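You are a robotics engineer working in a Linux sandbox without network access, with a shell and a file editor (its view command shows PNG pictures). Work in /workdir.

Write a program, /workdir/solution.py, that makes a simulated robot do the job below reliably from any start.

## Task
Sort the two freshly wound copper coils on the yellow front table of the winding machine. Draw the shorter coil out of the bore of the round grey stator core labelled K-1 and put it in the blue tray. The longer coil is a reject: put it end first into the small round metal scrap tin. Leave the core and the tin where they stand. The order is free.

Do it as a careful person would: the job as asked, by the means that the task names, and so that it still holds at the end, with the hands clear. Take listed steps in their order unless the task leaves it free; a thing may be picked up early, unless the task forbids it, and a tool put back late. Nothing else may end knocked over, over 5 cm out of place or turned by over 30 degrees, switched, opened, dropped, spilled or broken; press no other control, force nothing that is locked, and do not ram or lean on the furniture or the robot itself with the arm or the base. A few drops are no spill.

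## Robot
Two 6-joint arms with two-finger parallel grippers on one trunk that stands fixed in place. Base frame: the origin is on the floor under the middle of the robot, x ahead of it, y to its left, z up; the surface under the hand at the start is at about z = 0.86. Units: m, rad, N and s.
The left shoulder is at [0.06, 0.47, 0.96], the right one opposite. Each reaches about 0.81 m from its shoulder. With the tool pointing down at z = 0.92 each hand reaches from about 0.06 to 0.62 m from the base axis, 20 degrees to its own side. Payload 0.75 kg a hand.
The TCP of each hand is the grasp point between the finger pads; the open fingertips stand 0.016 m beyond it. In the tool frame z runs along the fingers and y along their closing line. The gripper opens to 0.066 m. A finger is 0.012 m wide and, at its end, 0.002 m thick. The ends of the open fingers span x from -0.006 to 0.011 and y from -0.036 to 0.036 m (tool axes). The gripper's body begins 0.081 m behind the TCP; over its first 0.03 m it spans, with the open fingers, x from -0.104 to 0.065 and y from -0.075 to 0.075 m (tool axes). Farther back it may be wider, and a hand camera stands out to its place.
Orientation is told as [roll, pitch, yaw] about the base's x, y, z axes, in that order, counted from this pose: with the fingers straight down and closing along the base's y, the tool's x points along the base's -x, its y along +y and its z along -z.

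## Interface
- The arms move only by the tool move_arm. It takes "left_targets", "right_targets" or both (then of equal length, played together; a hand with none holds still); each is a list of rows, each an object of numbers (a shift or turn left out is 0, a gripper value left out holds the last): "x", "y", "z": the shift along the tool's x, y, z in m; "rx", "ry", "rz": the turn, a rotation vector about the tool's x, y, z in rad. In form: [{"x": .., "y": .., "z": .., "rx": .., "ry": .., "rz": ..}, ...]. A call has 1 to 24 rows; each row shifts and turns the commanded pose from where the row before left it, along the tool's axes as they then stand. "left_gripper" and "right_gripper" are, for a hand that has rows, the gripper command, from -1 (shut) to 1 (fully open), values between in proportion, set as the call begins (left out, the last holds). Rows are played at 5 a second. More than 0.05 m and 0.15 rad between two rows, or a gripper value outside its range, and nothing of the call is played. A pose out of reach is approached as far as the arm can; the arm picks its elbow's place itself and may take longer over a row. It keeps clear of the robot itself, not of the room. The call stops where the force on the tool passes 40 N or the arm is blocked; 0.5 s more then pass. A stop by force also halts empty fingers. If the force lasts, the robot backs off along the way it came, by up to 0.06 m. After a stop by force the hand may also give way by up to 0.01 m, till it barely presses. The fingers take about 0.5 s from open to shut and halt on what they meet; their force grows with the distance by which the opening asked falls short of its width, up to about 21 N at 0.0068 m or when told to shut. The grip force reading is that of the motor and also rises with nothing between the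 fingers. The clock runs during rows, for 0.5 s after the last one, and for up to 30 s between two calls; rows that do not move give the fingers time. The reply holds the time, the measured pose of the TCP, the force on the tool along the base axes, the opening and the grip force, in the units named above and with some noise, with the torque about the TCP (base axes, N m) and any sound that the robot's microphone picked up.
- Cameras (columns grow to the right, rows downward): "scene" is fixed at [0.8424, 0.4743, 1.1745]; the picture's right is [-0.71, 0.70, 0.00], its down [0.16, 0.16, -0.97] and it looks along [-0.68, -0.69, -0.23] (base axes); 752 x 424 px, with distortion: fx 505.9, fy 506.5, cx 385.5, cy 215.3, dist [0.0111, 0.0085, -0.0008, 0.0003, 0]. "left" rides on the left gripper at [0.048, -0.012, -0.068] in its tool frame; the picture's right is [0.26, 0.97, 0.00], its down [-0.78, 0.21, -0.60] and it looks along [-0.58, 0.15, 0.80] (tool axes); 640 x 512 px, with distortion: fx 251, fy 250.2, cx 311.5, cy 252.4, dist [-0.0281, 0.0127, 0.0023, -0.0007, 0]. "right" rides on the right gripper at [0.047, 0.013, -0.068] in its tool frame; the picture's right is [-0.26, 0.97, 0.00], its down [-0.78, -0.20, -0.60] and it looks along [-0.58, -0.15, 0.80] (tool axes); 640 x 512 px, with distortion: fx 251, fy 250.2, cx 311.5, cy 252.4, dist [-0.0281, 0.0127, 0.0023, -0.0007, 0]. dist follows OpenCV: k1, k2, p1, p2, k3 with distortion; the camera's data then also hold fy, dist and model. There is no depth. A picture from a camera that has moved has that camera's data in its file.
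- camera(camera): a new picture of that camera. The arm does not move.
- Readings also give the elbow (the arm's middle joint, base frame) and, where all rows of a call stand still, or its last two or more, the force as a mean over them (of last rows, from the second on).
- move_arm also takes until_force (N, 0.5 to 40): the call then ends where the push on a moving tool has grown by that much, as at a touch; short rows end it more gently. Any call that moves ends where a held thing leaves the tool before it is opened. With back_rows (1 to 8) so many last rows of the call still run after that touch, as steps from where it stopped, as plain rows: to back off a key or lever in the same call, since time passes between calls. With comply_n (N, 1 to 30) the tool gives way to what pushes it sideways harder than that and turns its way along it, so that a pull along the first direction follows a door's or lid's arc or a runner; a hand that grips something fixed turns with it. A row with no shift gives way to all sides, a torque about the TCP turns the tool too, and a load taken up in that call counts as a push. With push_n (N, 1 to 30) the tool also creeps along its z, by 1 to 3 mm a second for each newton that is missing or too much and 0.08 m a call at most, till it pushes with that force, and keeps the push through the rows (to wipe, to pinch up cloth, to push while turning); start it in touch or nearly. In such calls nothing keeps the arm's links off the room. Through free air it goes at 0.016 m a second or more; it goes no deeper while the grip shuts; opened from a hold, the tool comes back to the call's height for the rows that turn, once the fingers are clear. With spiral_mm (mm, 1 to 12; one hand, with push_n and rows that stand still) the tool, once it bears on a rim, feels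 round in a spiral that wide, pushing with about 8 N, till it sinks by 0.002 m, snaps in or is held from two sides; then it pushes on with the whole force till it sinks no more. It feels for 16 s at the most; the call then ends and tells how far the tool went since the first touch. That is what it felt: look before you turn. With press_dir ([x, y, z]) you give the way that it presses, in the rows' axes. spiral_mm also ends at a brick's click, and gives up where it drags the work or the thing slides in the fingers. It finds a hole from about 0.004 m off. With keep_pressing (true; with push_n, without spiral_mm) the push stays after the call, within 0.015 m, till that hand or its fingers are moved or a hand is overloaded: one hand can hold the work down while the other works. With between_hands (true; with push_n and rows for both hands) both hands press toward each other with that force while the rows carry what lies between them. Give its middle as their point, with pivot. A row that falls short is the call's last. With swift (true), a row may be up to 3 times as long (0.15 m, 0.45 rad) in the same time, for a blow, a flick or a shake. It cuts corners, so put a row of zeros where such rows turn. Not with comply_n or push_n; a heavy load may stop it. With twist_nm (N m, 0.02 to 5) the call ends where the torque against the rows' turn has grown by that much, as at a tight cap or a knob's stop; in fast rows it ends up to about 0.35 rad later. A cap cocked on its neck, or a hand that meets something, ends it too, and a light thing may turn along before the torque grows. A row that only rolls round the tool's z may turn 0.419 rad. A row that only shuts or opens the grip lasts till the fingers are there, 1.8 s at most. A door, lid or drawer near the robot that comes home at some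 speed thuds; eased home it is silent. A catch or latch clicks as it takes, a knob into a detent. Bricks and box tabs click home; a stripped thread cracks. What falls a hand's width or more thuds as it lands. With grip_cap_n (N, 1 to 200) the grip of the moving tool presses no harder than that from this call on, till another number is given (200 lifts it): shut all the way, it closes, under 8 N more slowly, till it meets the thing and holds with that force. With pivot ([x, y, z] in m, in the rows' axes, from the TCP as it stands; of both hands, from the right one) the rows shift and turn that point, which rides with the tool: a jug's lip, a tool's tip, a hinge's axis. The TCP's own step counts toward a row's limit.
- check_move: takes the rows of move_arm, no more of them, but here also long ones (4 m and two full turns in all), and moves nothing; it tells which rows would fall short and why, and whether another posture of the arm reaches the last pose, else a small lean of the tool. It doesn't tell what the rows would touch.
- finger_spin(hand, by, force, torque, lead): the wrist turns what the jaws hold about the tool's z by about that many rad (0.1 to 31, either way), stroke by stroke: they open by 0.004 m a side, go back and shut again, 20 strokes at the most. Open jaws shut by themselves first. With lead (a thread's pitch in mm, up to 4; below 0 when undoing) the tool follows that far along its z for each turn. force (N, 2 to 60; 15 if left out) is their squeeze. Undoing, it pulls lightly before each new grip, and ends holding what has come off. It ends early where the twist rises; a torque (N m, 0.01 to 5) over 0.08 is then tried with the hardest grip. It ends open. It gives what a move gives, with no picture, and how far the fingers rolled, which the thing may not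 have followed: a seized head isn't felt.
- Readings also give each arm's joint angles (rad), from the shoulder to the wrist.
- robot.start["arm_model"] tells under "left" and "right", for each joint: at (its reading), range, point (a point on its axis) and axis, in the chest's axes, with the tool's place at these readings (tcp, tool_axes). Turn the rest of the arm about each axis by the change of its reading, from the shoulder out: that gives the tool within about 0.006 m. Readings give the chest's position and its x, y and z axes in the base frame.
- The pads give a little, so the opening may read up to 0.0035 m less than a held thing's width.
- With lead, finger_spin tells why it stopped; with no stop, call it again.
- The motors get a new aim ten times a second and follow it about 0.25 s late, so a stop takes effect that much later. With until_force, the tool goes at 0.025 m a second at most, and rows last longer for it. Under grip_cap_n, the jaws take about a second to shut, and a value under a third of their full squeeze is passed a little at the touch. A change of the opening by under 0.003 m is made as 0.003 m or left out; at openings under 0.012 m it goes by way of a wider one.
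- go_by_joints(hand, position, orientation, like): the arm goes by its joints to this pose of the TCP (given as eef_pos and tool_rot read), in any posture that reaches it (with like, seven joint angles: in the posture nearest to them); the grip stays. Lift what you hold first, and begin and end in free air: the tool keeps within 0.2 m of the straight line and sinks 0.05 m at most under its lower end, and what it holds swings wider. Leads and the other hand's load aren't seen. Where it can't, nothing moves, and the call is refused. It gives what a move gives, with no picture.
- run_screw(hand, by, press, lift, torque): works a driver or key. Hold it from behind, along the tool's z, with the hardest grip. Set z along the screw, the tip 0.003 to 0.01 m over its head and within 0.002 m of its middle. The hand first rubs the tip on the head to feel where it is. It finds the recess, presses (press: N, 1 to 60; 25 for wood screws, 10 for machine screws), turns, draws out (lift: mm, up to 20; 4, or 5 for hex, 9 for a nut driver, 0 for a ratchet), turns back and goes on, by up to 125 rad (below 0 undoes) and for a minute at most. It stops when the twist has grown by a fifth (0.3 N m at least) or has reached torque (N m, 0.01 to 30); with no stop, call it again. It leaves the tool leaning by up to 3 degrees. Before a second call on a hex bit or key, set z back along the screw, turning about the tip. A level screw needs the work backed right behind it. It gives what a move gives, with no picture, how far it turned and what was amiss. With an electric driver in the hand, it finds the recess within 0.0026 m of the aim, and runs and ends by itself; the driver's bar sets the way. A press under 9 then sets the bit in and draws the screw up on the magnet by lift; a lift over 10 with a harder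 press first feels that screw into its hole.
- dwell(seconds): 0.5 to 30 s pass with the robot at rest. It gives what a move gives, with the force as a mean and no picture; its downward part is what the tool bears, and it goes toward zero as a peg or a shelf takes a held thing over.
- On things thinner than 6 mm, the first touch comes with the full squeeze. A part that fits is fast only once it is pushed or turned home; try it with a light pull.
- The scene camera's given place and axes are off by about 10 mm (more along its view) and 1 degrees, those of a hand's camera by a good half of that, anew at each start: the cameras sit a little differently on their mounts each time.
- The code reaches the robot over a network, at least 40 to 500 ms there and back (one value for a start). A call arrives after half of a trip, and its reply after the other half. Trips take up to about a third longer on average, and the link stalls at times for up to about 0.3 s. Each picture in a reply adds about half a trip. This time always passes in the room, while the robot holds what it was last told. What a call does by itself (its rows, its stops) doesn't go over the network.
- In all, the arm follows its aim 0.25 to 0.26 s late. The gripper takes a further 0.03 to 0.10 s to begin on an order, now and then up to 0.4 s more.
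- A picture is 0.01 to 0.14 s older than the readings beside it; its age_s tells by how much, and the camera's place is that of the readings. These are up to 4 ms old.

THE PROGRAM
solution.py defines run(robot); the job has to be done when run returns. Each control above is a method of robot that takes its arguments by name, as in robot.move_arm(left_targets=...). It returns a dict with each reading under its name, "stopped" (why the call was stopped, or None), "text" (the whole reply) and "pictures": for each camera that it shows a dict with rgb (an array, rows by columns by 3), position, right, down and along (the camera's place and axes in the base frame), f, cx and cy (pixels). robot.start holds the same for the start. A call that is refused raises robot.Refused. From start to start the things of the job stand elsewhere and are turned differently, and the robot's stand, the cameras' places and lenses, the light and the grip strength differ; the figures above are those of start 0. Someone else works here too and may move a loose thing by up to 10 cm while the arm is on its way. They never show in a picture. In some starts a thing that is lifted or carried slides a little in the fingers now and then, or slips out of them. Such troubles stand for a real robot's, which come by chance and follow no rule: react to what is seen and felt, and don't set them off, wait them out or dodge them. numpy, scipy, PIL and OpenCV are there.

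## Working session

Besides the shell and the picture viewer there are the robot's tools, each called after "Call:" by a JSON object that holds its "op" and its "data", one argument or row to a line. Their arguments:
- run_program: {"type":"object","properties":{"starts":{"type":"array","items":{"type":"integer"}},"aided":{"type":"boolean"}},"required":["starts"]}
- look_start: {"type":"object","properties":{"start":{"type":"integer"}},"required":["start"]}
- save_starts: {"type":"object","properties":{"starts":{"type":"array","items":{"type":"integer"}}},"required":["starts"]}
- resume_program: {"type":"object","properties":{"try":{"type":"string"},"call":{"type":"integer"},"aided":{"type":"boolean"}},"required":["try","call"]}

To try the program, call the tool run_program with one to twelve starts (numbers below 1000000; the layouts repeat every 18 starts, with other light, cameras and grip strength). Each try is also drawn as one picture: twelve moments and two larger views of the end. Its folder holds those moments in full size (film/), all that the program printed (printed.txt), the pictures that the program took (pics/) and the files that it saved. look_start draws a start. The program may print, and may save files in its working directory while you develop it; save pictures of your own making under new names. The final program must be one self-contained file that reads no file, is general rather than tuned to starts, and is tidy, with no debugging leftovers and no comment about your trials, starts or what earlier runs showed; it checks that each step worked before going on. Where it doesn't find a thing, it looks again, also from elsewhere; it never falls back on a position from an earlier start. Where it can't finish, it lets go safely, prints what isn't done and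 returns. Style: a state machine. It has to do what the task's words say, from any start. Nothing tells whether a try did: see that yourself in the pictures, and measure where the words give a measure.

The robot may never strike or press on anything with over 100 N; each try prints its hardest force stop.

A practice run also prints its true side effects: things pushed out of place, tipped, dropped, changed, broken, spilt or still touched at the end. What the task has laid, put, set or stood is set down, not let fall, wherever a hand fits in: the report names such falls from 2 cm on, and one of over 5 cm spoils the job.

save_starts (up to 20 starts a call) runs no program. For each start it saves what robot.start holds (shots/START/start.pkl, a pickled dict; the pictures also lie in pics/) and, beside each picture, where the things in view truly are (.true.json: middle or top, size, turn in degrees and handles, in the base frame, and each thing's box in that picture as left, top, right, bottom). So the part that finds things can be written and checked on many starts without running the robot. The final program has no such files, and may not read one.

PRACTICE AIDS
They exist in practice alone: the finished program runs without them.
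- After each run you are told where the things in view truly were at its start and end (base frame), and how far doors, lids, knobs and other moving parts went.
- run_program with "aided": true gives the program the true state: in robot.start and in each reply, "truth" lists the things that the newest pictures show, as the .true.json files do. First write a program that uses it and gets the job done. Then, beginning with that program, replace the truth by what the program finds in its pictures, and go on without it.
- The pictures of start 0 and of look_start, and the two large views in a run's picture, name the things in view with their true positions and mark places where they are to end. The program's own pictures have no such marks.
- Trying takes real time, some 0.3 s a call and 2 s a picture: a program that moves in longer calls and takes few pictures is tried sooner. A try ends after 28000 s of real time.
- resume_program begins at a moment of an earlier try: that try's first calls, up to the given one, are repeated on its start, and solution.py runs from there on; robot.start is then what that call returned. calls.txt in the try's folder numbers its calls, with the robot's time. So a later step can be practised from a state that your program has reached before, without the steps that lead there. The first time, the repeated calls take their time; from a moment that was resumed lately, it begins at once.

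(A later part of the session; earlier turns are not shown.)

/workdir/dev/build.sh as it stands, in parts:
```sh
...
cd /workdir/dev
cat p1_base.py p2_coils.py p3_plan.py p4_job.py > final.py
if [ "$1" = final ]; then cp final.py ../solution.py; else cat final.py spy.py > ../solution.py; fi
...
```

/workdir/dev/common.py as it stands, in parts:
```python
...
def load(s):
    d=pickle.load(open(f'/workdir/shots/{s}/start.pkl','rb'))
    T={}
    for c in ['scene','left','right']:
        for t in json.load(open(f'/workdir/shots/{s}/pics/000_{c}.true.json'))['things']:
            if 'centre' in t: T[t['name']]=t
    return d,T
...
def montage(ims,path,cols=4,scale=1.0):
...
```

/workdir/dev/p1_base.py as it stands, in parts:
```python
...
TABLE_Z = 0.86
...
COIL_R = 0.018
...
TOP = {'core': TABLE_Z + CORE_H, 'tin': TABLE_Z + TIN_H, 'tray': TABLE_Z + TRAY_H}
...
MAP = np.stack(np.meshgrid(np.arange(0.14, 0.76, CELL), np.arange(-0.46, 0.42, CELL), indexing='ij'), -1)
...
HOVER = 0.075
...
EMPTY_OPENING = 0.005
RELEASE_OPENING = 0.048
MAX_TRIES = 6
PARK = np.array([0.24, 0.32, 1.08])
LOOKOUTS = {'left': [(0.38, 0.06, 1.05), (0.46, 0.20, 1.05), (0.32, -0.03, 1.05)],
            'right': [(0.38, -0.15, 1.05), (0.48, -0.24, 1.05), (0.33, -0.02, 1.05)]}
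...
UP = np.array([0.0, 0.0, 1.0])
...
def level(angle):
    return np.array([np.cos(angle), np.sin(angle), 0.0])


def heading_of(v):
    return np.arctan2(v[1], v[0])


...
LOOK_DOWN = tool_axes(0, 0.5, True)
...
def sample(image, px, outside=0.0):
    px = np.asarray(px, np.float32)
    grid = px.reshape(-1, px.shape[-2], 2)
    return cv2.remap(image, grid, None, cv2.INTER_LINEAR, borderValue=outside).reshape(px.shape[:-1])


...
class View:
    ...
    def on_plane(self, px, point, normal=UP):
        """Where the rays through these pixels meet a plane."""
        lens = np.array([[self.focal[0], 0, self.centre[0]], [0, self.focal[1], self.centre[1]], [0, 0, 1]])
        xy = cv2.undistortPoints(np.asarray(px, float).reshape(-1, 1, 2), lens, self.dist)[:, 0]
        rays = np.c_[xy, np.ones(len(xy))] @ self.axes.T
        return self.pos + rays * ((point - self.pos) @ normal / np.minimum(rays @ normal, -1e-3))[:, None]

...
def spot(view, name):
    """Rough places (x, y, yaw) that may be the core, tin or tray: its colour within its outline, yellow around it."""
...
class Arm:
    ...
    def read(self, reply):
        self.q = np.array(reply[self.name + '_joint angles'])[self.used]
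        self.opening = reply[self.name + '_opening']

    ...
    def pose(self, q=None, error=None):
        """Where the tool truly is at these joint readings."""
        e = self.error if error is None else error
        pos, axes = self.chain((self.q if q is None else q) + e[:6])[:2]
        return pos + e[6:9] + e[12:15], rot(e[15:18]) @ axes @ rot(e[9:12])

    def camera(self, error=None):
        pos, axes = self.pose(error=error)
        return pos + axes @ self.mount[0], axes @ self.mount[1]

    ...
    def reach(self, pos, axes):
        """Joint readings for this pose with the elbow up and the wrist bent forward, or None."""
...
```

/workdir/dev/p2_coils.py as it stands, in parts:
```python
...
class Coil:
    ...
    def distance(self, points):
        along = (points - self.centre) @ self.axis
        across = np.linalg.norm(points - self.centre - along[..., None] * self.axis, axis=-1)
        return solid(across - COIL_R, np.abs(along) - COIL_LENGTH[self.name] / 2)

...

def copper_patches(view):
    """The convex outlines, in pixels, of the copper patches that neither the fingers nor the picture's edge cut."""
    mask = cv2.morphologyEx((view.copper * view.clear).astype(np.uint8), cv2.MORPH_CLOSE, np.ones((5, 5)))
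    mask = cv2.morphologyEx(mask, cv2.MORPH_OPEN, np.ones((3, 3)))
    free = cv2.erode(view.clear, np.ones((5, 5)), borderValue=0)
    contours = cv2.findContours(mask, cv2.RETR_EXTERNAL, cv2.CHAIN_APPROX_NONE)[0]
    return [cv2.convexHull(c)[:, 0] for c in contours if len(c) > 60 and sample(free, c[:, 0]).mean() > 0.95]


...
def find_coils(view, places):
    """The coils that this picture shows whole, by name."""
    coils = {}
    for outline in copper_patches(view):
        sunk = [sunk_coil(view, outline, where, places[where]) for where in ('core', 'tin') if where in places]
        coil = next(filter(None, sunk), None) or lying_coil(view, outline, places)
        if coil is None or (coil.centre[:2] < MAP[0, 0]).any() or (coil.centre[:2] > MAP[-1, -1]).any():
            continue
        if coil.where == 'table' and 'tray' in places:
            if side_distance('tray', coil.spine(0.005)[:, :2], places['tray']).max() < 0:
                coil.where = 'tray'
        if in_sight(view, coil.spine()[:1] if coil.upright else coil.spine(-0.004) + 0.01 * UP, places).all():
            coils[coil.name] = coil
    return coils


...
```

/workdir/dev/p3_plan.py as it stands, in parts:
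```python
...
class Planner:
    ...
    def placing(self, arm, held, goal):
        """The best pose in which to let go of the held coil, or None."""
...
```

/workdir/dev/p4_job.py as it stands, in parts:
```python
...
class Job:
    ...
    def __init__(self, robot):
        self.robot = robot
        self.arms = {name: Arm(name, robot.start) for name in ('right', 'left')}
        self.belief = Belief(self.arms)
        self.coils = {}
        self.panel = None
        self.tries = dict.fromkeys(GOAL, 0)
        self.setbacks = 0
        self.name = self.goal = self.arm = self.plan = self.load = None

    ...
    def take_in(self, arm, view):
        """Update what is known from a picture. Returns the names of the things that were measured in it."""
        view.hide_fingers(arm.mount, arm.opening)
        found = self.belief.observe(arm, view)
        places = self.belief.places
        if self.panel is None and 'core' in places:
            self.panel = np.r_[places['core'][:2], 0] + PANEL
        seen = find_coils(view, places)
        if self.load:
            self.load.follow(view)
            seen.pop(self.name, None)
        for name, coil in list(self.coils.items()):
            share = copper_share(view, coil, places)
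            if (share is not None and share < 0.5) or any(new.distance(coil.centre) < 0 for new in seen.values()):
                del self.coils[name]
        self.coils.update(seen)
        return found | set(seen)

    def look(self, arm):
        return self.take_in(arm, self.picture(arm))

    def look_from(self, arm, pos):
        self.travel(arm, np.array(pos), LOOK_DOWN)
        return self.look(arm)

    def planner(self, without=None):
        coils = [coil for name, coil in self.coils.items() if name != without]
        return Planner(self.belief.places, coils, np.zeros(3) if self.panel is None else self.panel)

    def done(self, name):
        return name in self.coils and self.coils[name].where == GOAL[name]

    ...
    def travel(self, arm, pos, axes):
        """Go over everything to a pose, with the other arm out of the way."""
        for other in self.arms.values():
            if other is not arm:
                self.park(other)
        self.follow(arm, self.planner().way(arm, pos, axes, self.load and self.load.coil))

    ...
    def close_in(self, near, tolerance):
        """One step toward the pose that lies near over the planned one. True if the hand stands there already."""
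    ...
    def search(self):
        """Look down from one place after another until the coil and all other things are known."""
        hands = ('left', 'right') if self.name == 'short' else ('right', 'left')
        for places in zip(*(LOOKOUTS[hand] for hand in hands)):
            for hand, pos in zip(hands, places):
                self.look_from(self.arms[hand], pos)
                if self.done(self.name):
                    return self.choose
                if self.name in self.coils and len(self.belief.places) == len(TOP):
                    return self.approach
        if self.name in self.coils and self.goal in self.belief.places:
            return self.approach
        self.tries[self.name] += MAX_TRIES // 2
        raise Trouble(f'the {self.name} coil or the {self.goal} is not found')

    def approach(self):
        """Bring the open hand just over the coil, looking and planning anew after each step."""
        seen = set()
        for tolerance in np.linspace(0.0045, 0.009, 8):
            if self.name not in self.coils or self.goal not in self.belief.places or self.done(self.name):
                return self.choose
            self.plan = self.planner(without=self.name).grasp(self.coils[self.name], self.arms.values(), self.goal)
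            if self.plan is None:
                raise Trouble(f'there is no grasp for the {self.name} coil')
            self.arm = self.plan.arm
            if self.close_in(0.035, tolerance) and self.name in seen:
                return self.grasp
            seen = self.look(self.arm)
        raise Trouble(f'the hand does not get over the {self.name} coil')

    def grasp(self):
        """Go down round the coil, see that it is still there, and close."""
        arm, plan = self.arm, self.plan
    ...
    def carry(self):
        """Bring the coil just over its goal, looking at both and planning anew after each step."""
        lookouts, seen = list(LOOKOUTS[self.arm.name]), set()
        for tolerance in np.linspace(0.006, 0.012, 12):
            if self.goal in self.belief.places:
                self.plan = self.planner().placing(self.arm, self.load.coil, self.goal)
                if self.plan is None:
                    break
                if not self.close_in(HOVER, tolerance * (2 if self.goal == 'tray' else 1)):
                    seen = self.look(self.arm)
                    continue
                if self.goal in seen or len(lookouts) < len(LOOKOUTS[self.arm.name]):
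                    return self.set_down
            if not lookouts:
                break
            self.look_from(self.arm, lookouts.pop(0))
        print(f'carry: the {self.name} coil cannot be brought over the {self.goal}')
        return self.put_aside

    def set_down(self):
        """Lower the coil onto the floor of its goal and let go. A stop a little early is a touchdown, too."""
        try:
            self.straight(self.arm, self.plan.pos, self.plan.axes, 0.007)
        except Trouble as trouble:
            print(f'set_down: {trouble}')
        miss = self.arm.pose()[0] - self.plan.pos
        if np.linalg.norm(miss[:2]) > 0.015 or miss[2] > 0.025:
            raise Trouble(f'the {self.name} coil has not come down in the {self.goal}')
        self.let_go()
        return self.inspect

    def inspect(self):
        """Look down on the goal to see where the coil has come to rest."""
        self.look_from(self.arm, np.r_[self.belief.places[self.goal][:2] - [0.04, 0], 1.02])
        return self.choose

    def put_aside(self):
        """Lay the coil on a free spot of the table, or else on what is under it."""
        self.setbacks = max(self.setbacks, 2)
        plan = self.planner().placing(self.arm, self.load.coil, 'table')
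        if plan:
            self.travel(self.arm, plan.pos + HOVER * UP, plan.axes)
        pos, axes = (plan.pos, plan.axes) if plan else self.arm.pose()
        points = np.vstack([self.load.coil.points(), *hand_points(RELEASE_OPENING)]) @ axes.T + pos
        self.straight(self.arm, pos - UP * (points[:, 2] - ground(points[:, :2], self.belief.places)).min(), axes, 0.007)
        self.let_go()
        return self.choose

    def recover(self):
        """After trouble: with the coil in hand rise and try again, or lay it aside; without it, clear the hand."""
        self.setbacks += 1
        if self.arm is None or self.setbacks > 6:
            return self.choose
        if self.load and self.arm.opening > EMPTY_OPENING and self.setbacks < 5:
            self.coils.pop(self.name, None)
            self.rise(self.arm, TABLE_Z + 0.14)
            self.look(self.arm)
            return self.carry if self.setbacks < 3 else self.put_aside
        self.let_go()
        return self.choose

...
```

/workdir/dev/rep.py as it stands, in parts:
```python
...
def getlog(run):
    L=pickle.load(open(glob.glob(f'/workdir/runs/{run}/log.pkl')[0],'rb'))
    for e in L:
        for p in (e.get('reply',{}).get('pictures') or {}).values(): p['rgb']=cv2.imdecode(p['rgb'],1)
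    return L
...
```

View /workdir/pics/m.png

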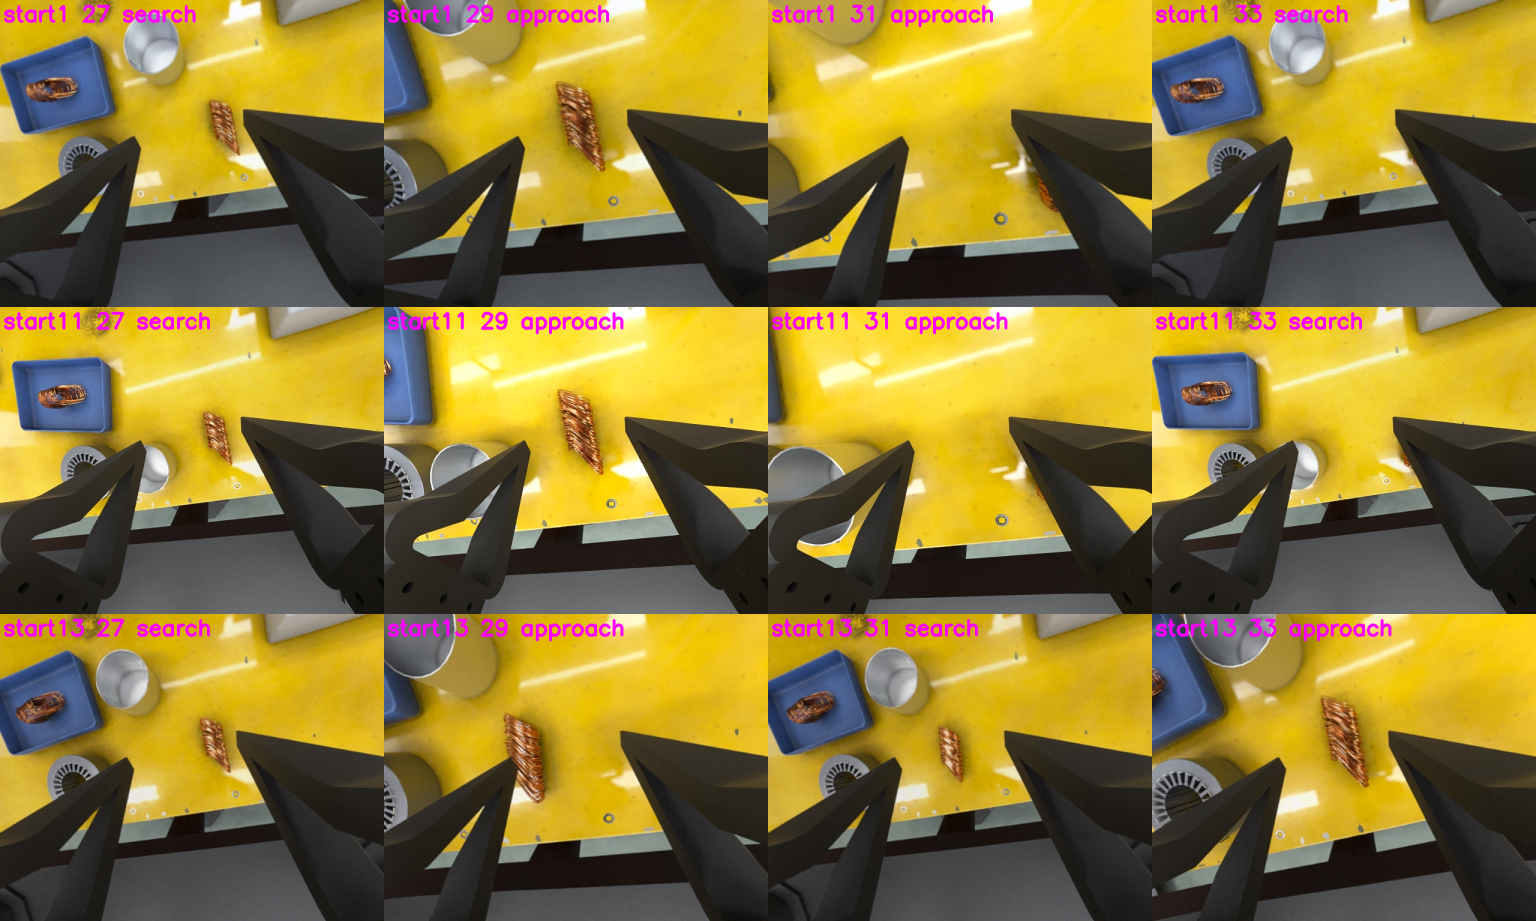

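```bash
cd /workdir/dev && python - <<'E'
from rep import *
ims=[]
for run in ['007_start4','007_start6','007_start9','008_start10','008_start7']:
    L=getlog(run)
    idx=[i for i,e in enumerate(L) if e['call']=='camera']
    for n,i in enumerate(idx):
        if L[i]['stack'][:2]==['carry','look_from']:
            for j in idx[n-2:n+2]:
                im=list(L[j]['reply']['pictures'].values())[0]['rgb'].copy();cv2.putText(im,'%s %d %s'%(run[4:],j,','.join(L[j]['seen'][0][1])),(5,35),0,1.0,(255,0,255),3);ims.append(im)
montage(ims,'/workdir/pics/m.png',4,0.55)
E
```

```text
(no output)
```

View /workdir/pics/m.png

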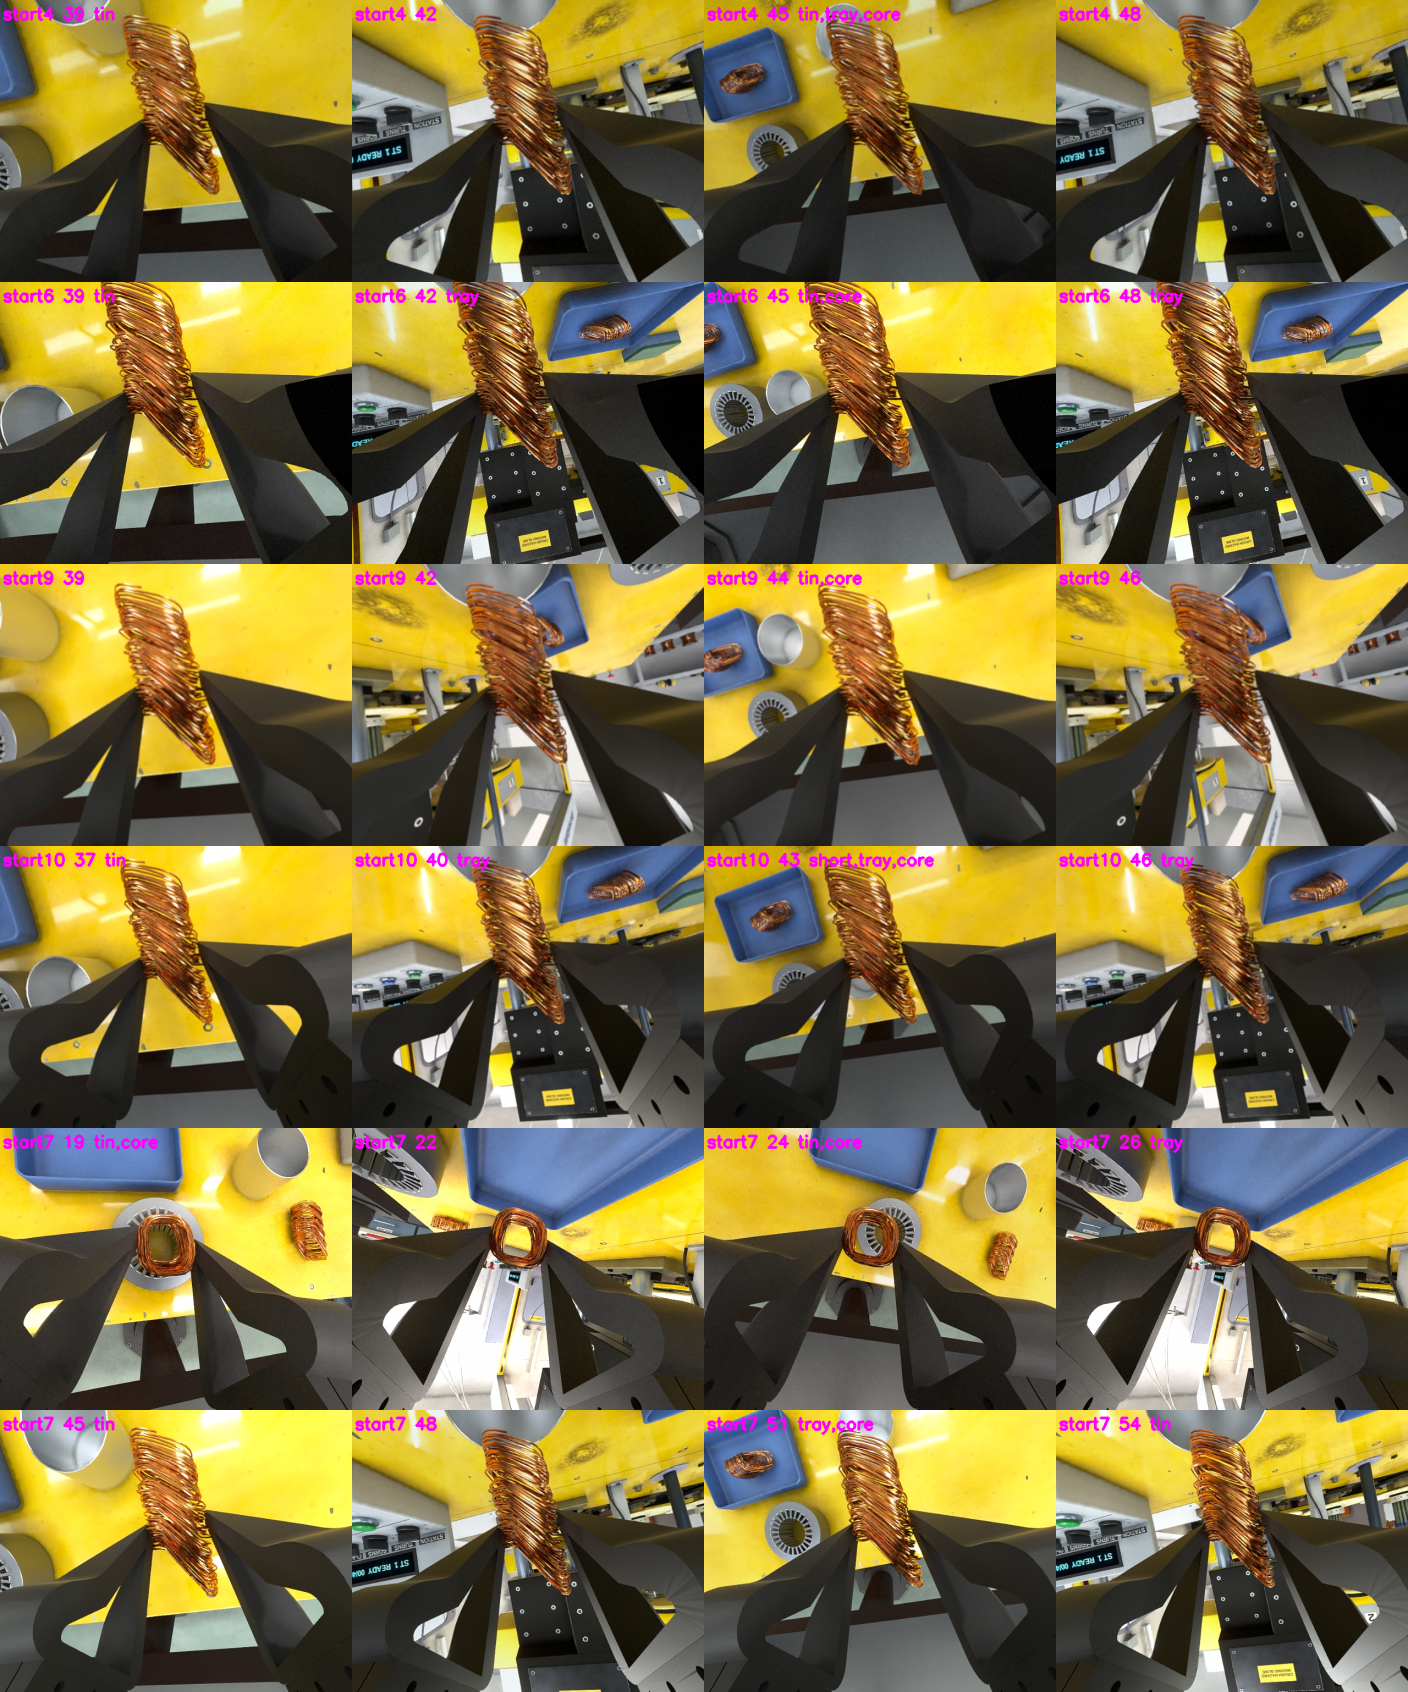

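```bash
cd /workdir/dev && mkdir -p old1 && cp p*.py old1/ && python - <<'E'
import re
def sub(path,a,b):
    s=open(path).read()
    assert s.count(a)==1,(path,a,s.count(a))
    open(path,'w').write(s.replace(a,b))

sub('p2_coils.py','''def copper_patches(view):
    """The convex outlines, in pixels, of the copper patches that neither the fingers nor the picture's edge cut."""
    mask = cv2.morphologyEx((view.copper * view.clear).astype(np.uint8), cv2.MORPH_CLOSE, np.ones((5, 5)))
    mask = cv2.morphologyEx(mask, cv2.MORPH_OPEN, np.ones((3, 3)))
    free = cv2.erode(view.clear, np.ones((5, 5)), borderValue=0)
    contours = cv2.findContours(mask, cv2.RETR_EXTERNAL, cv2.CHAIN_APPROX_NONE)[0]
    return [cv2.convexHull(c)[:, 0] for c in contours if len(c) > 60 and sample(free, c[:, 0]).mean() > 0.95]
''','''def copper_contours(view):
    """The contours, in pixels, of the patches of copper, the largest first."""
    mask = cv2.morphologyEx((view.copper * view.clear).astype(np.uint8), cv2.MORPH_CLOSE, np.ones((5, 5)))
    mask = cv2.morphologyEx(mask, cv2.MORPH_OPEN, np.ones((3, 3)))
    contours = cv2.findContours(mask, cv2.RETR_EXTERNAL, cv2.CHAIN_APPROX_NONE)[0]
    return sorted((c[:, 0] for c in contours), key=cv2.contourArea, reverse=True)


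def copper_patches(view):
    """The convex outlines of the patches that neither the fingers nor the picture's edge cut."""
    free = cv2.erode(view.clear, np.ones((5, 5)), borderValue=0)
    return [cv2.convexHull(c)[:, 0] for c in copper_contours(view) if len(c) > 60 and sample(free, c).mean() > 0.95]


def on_map(point):
    return (point[:2] > MAP[0, 0]).all() and (point[:2] < MAP[-1, -1]).all()


def glimpses(view, coils):
    """The spots on the table where copper shows that belongs to none of these coils."""
    spots = [view.on_plane(c.mean(0), UP * (TABLE_Z + COIL_R))[0] for c in copper_contours(view) if cv2.contourArea(c) > 100]
    return [spot for spot in spots if on_map(spot) and all(coil.distance(spot) > 0.025 for coil in coils)]
''')
sub('p2_coils.py',"if coil is None or (coil.centre[:2] < MAP[0, 0]).any() or (coil.centre[:2] > MAP[-1, -1]).any():","if coil is None or not on_map(coil.centre):")

sub('p4_job.py','''        self.coils = {}
        self.panel = None
''','''        self.coils, self.glimpses = {}, []
        self.panel = None
''')
sub('p4_job.py','''        self.setbacks = 0
        self.name = self.goal = self.arm''','''        self.setbacks, self.goal_sighted = 0, False
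        self.name = self.goal = self.arm''')
sub('p4_job.py','''        self.coils.update(seen)
''','''        self.coils.update(seen)
        self.glimpses = [] if self.load else glimpses(view, self.coils.values())
''')
sub('p4_job.py','''    def look_from(self, arm, pos):
        self.travel(arm, np.array(pos), LOOK_DOWN)
        return self.look(arm)
''','''    def look_from(self, arm, pos, axes=LOOK_DOWN):
        self.travel(arm, np.array(pos), axes)
        return self.look(arm)

    def look_at(self, spot):
        """Look down on a spot with the nearest hand that gets over it."""
        pos = np.r_[spot[:2], TABLE_Z] + OVERLOOK
        for arm in sorted(self.arms.values(), key=lambda arm: np.linalg.norm(arm.pose()[0] - pos)):
            if arm.reach(pos, LOOK_DOWN) is not None:
                self.look_from(arm, pos)
                return
''')
sub('p4_job.py','''        """Look down from one place after another until the coil and all other things are known."""
        hands = ('left', 'right') if self.name == 'short' else ('right', 'left')
        for places in zip(*(LOOKOUTS[hand] for hand in hands)):
            for hand, pos in zip(hands, places):
                self.look_from(self.arms[hand], pos)
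                if self.done(self.name):
                    return self.choose
                if self.name in self.coils and len(self.belief.places) == len(TOP):
                    return self.approach
''','''        """Look at each glimpse of copper and from one lookout after another until the coil and all things are known."""
        hands = ('left', 'right') if self.name == 'short' else ('right', 'left')
        lookouts = [(self.arms[hand], LOOKOUTS[hand][i]) for i in range(len(LOOKOUTS['left'])) for hand in hands]
        visited = []
        while lookouts:
            spots = [spot for spot in self.glimpses if all(np.linalg.norm(spot - old) > 0.025 for old in visited)]
            if spots and self.name not in self.coils and len(visited) < MAX_GLIMPSES:
                visited.append(spots[0])
                self.look_at(spots[0])
            else:
                self.look_from(*lookouts.pop(0))
            if self.done(self.name):
                return self.choose
            if self.name in self.coils and len(self.belief.places) == len(TOP):
                return self.approach
''')
sub('p4_job.py','''        self.look(self.arm)
        return self.carry

    def carry(self):''','''        self.look(self.arm)
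        self.goal_sighted = False
        return self.carry

    def carry(self):''')
s=open('p4_job.py').read()
a=s.index("        lookouts, seen = list(LOOKOUTS[self.arm.name]), set()")
b=s.index("    def set_down(self):")
s=s[:a]+'''        for tolerance in np.linspace(0.006, 0.012, 8):
            if self.goal not in self.belief.places:
                return self.sight_goal
            self.plan = self.planner().placing(self.arm, self.load.coil, self.goal)
            if self.plan is None:
                break
            if self.close_in(HOVER, tolerance * (2 if self.goal == 'tray' else 1)):
                return self.set_down if self.goal_sighted else self.sight_goal
            self.goal_sighted |= self.goal in self.look(self.arm)
        print(f'carry: the {self.name} coil cannot be brought over the {self.goal}')
        return self.put_aside

    def sight_goal(self):
        """The goal is hidden or has moved: look for it from a step farther back, then from the lookouts."""
        arm = self.arm
        pos, axes = arm.pose()
        back = pos - 0.05 * level(heading_of(arm.camera()[1][:, 2])) + 0.015 * UP
        self.setbacks += 1
        for pos, axes in [(back, axes)] + [(np.array(pos), LOOK_DOWN) for pos in LOOKOUTS[arm.name]]:
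            if self.setbacks <= MAX_SETBACKS and arm.reach(pos, axes) is not None:
                self.goal_sighted = self.goal in self.look_from(arm, pos, axes)
                if self.goal_sighted:
                    return self.carry
        print(f'sight_goal: the {self.goal} is not found')
        return self.put_aside

'''+s[b:]
open('p4_job.py','w').write(s)
sub('p4_job.py',"self.look_from(self.arm, np.r_[self.belief.places[self.goal][:2] - [0.04, 0], 1.02])","self.look_at(self.belief.places[self.goal])")
sub('p4_job.py',"self.setbacks = max(self.setbacks, 2)","self.setbacks = max(self.setbacks, MAX_SETBACKS)")
sub('p4_job.py','''        if self.arm is None or self.setbacks > 6:
            return self.choose
        if self.load and self.arm.opening > EMPTY_OPENING and self.setbacks < 5:''','''        if self.arm is None or self.setbacks > 3 * MAX_SETBACKS:
            return self.choose
        if self.load and self.arm.opening > EMPTY_OPENING and self.setbacks <= 2 * MAX_SETBACKS:''')
sub('p4_job.py',"return self.carry if self.setbacks < 3 else self.put_aside","return self.carry if self.setbacks <= MAX_SETBACKS else self.put_aside")
sub('p1_base.py',"MAX_TRIES = 6\n","MAX_TRIES, MAX_SETBACKS, MAX_GLIMPSES = 6, 3, 4\nOVERLOOK = np.array([-0.04, 0.0, 0.16])\n")
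E
cat t_replay.py; sed -n '/def search/,/def approach/p;/def carry/,$p' p4_job.py
```

```text
# re-run the perception on logged pictures
from rep import *
import time,final
class R: pass
def replay(run,verbose=True):
    L=getlog(run);rb=R();rb.start=L[0]['reply'];J=Job(rb);fits=[]
    for h,a in J.arms.items():
        v=View(rb.start['pictures'][h]);p,f=locate_camera(v,a.mount,a.opening);a.mount=(p,a.mount[1]);J.take_in(a,v);fits.append(round(f,2))
    print(run,'finger fit',fits)
    for i,e in enumerate(L[1:],1):
        if 'reply' not in e: continue
        if e['call']=='move_arm':
            for a in J.arms.values(): a.read(e['reply'])
            continue
        h=e['args']['camera'];a=J.arms[h];v=View(e['reply']['pictures'][h]);J.name=e['name'];T=truth(e['reply'])
        nxt=L[i+1] if i+1<len(L) else e
        if not e['held']: J.load=None
        if nxt['held'] and J.load is None:
            v.hide_fingers(a.mount,a.opening);J.load=Load(Coil(**nxt['held']),v,a.mount);J.coils.pop(J.name,None);continue
        if e['stack'][0]=='set_down': continue
        before=set(J.coils)|set(J.belief.places);seen=J.take_in(a,v);P=J.belief.places
        d=[P[n][:2]-T[n]['centre'][:2] for n in TOP if n in seen and n in T]
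        if d: G=np.r_[d[0],0]
        out=[n+(str((P[n][:2]-T[n]['centre'][:2]-G[:2])*1e3) if n in T and np.abs(P[n][:2]-T[n]['centre'][:2]-G[:2]).max()>0.003 else '') for n in TOP if n in seen]
        out+=[n+':'+c.where+(str((c.centre-T[n]['centre']-G)*1e3) if n in T else '?') for n,c in J.coils.items() if n in seen]
        out+=['-'+n for n in before-set(J.coils)-set(P)]
        if J.load:
            p,Rr=a.pose();c=J.load.coil;out+=['held',c.centre[::2]*1e3,'%.0f'%np.degrees(J.load.seat()[0])]
            if c.name in T: out+=['true',((np.array(T[c.name]['centre'])+G-p)@Rr)[::2]*1e3,'%.0f'%inhand(T[c.name],Rr)]
        print(' ',i,e['stack'][0][:5],*out)
np.set_printoptions(precision=0)
if __name__=='__main__':
    for run in sys.argv[1:]: replay(run)
    def search(self):
        """Look at each glimpse of copper and from one lookout after another until the coil and all things are known."""
        hands = ('left', 'right') if self.name == 'short' else ('right', 'left')
        lookouts = [(self.arms[hand], LOOKOUTS[hand][i]) for i in range(len(LOOKOUTS['left'])) for hand in hands]
        visited = []
        while lookouts:
            spots = [spot for spot in self.glimpses if all(np.linalg.norm(spot - old) > 0.025 for old in visited)]
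            if spots and self.name not in self.coils and len(visited) < MAX_GLIMPSES:
                visited.append(spots[0])
                self.look_at(spots[0])
            else:
                self.look_from(*lookouts.pop(0))
            if self.done(self.name):
                return self.choose
            if self.name in self.coils and len(self.belief.places) == len(TOP):
                return self.approach
        if self.name in self.coils and self.goal in self.belief.places:
            return self.approach
        self.tries[self.name] += MAX_TRIES // 2
        raise Trouble(f'the {self.name} coil or the {self.goal} is not found')

    def approach(self):
    def carry(self):
        """Bring the coil just over its goal, looking at both and planning anew after each step."""
        for tolerance in np.linspace(0.006, 0.012, 8):
            if self.goal not in self.belief.places:
                return self.sight_goal
            self.plan = self.planner().placing(self.arm, self.load.coil, self.goal)
            if self.plan is None:
                break
            if self.close_in(HOVER, tolerance * (2 if self.goal == 'tray' else 1)):
                return self.set_down if self.goal_sighted else self.sight_goal
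            self.goal_sighted |= self.goal in self.look(self.arm)
        print(f'carry: the {self.name} coil cannot be brought over the {self.goal}')
        return self.put_aside

    def sight_goal(self):
        """The goal is hidden or has moved: look for it from a step farther back, then from the lookouts."""
        arm = self.arm
        pos, axes = arm.pose()
        back = pos - 0.05 * level(heading_of(arm.camera()[1][:, 2])) + 0.015 * UP
        self.setbacks += 1
        for pos, axes in [(back, axes)] + [(np.array(pos), LOOK_DOWN) for pos in LOOKOUTS[arm.name]]:
            if self.setbacks <= MAX_SETBACKS and arm.reach(pos, axes) is not None:
                self.goal_sighted = self.goal in self.look_from(arm, pos, axes)
                if self.goal_sighted:
                    return self.carry
        print(f'sight_goal: the {self.goal} is not found')
        return self.put_aside

    def set_down(self):
        """Lower the coil onto the floor of its goal and let go. A stop a little early is a touchdown, too."""
        try:
            self.straight(self.arm, self.plan.pos, self.plan.axes, 0.007)
        except Trouble as trouble:
            print(f'set_down: {trouble}')
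        miss = self.arm.pose()[0] - self.plan.pos
        if np.linalg.norm(miss[:2]) > 0.015 or miss[2] > 0.025:
            raise Trouble(f'the {self.name} coil has not come down in the {self.goal}')
        self.let_go()
        return self.inspect

    def inspect(self):
        """Look down on the goal to see where the coil has come to rest."""
        self.look_at(self.belief.places[self.goal])
        return self.choose

    def put_aside(self):
        """Lay the coil on a free spot of the table, or else on what is under it."""
        self.setbacks = max(self.setbacks, MAX_SETBACKS)
        plan = self.planner().placing(self.arm, self.load.coil, 'table')
        if plan:
            self.travel(self.arm, plan.pos + HOVER * UP, plan.axes)
        pos, axes = (plan.pos, plan.axes) if plan else self.arm.pose()
        points = np.vstack([self.load.coil.points(), *hand_points(RELEASE_OPENING)]) @ axes.T + pos
        self.straight(self.arm, pos - UP * (points[:, 2] - ground(points[:, :2], self.belief.places)).min(), axes, 0.007)
        self.let_go()
        return self.choose

    def recover(self):
        """After trouble: with the coil in hand rise and try again, or lay it aside; without it, clear the hand."""
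        self.setbacks += 1
        if self.arm is None or self.setbacks > 3 * MAX_SETBACKS:
            return self.choose
        if self.load and self.arm.opening > EMPTY_OPENING and self.setbacks <= 2 * MAX_SETBACKS:
            self.coils.pop(self.name, None)
            self.rise(self.arm, TABLE_Z + 0.14)
            self.look(self.arm)
            return self.carry if self.setbacks <= MAX_SETBACKS else self.put_aside
        self.let_go()
        return self.choose

    def finish(self):
        for name, goal in GOAL.items():
            if not self.done(name):
                print(f'Not done: the {name} coil is not in the {goal}.')
        for arm in self.arms.values():
            try:
                self.park(arm)
            except (Trouble, self.robot.Refused) as trouble:
                print(f'The {arm.name} hand is not parked: {trouble}')


def run(robot):
    Job(robot).run()
```

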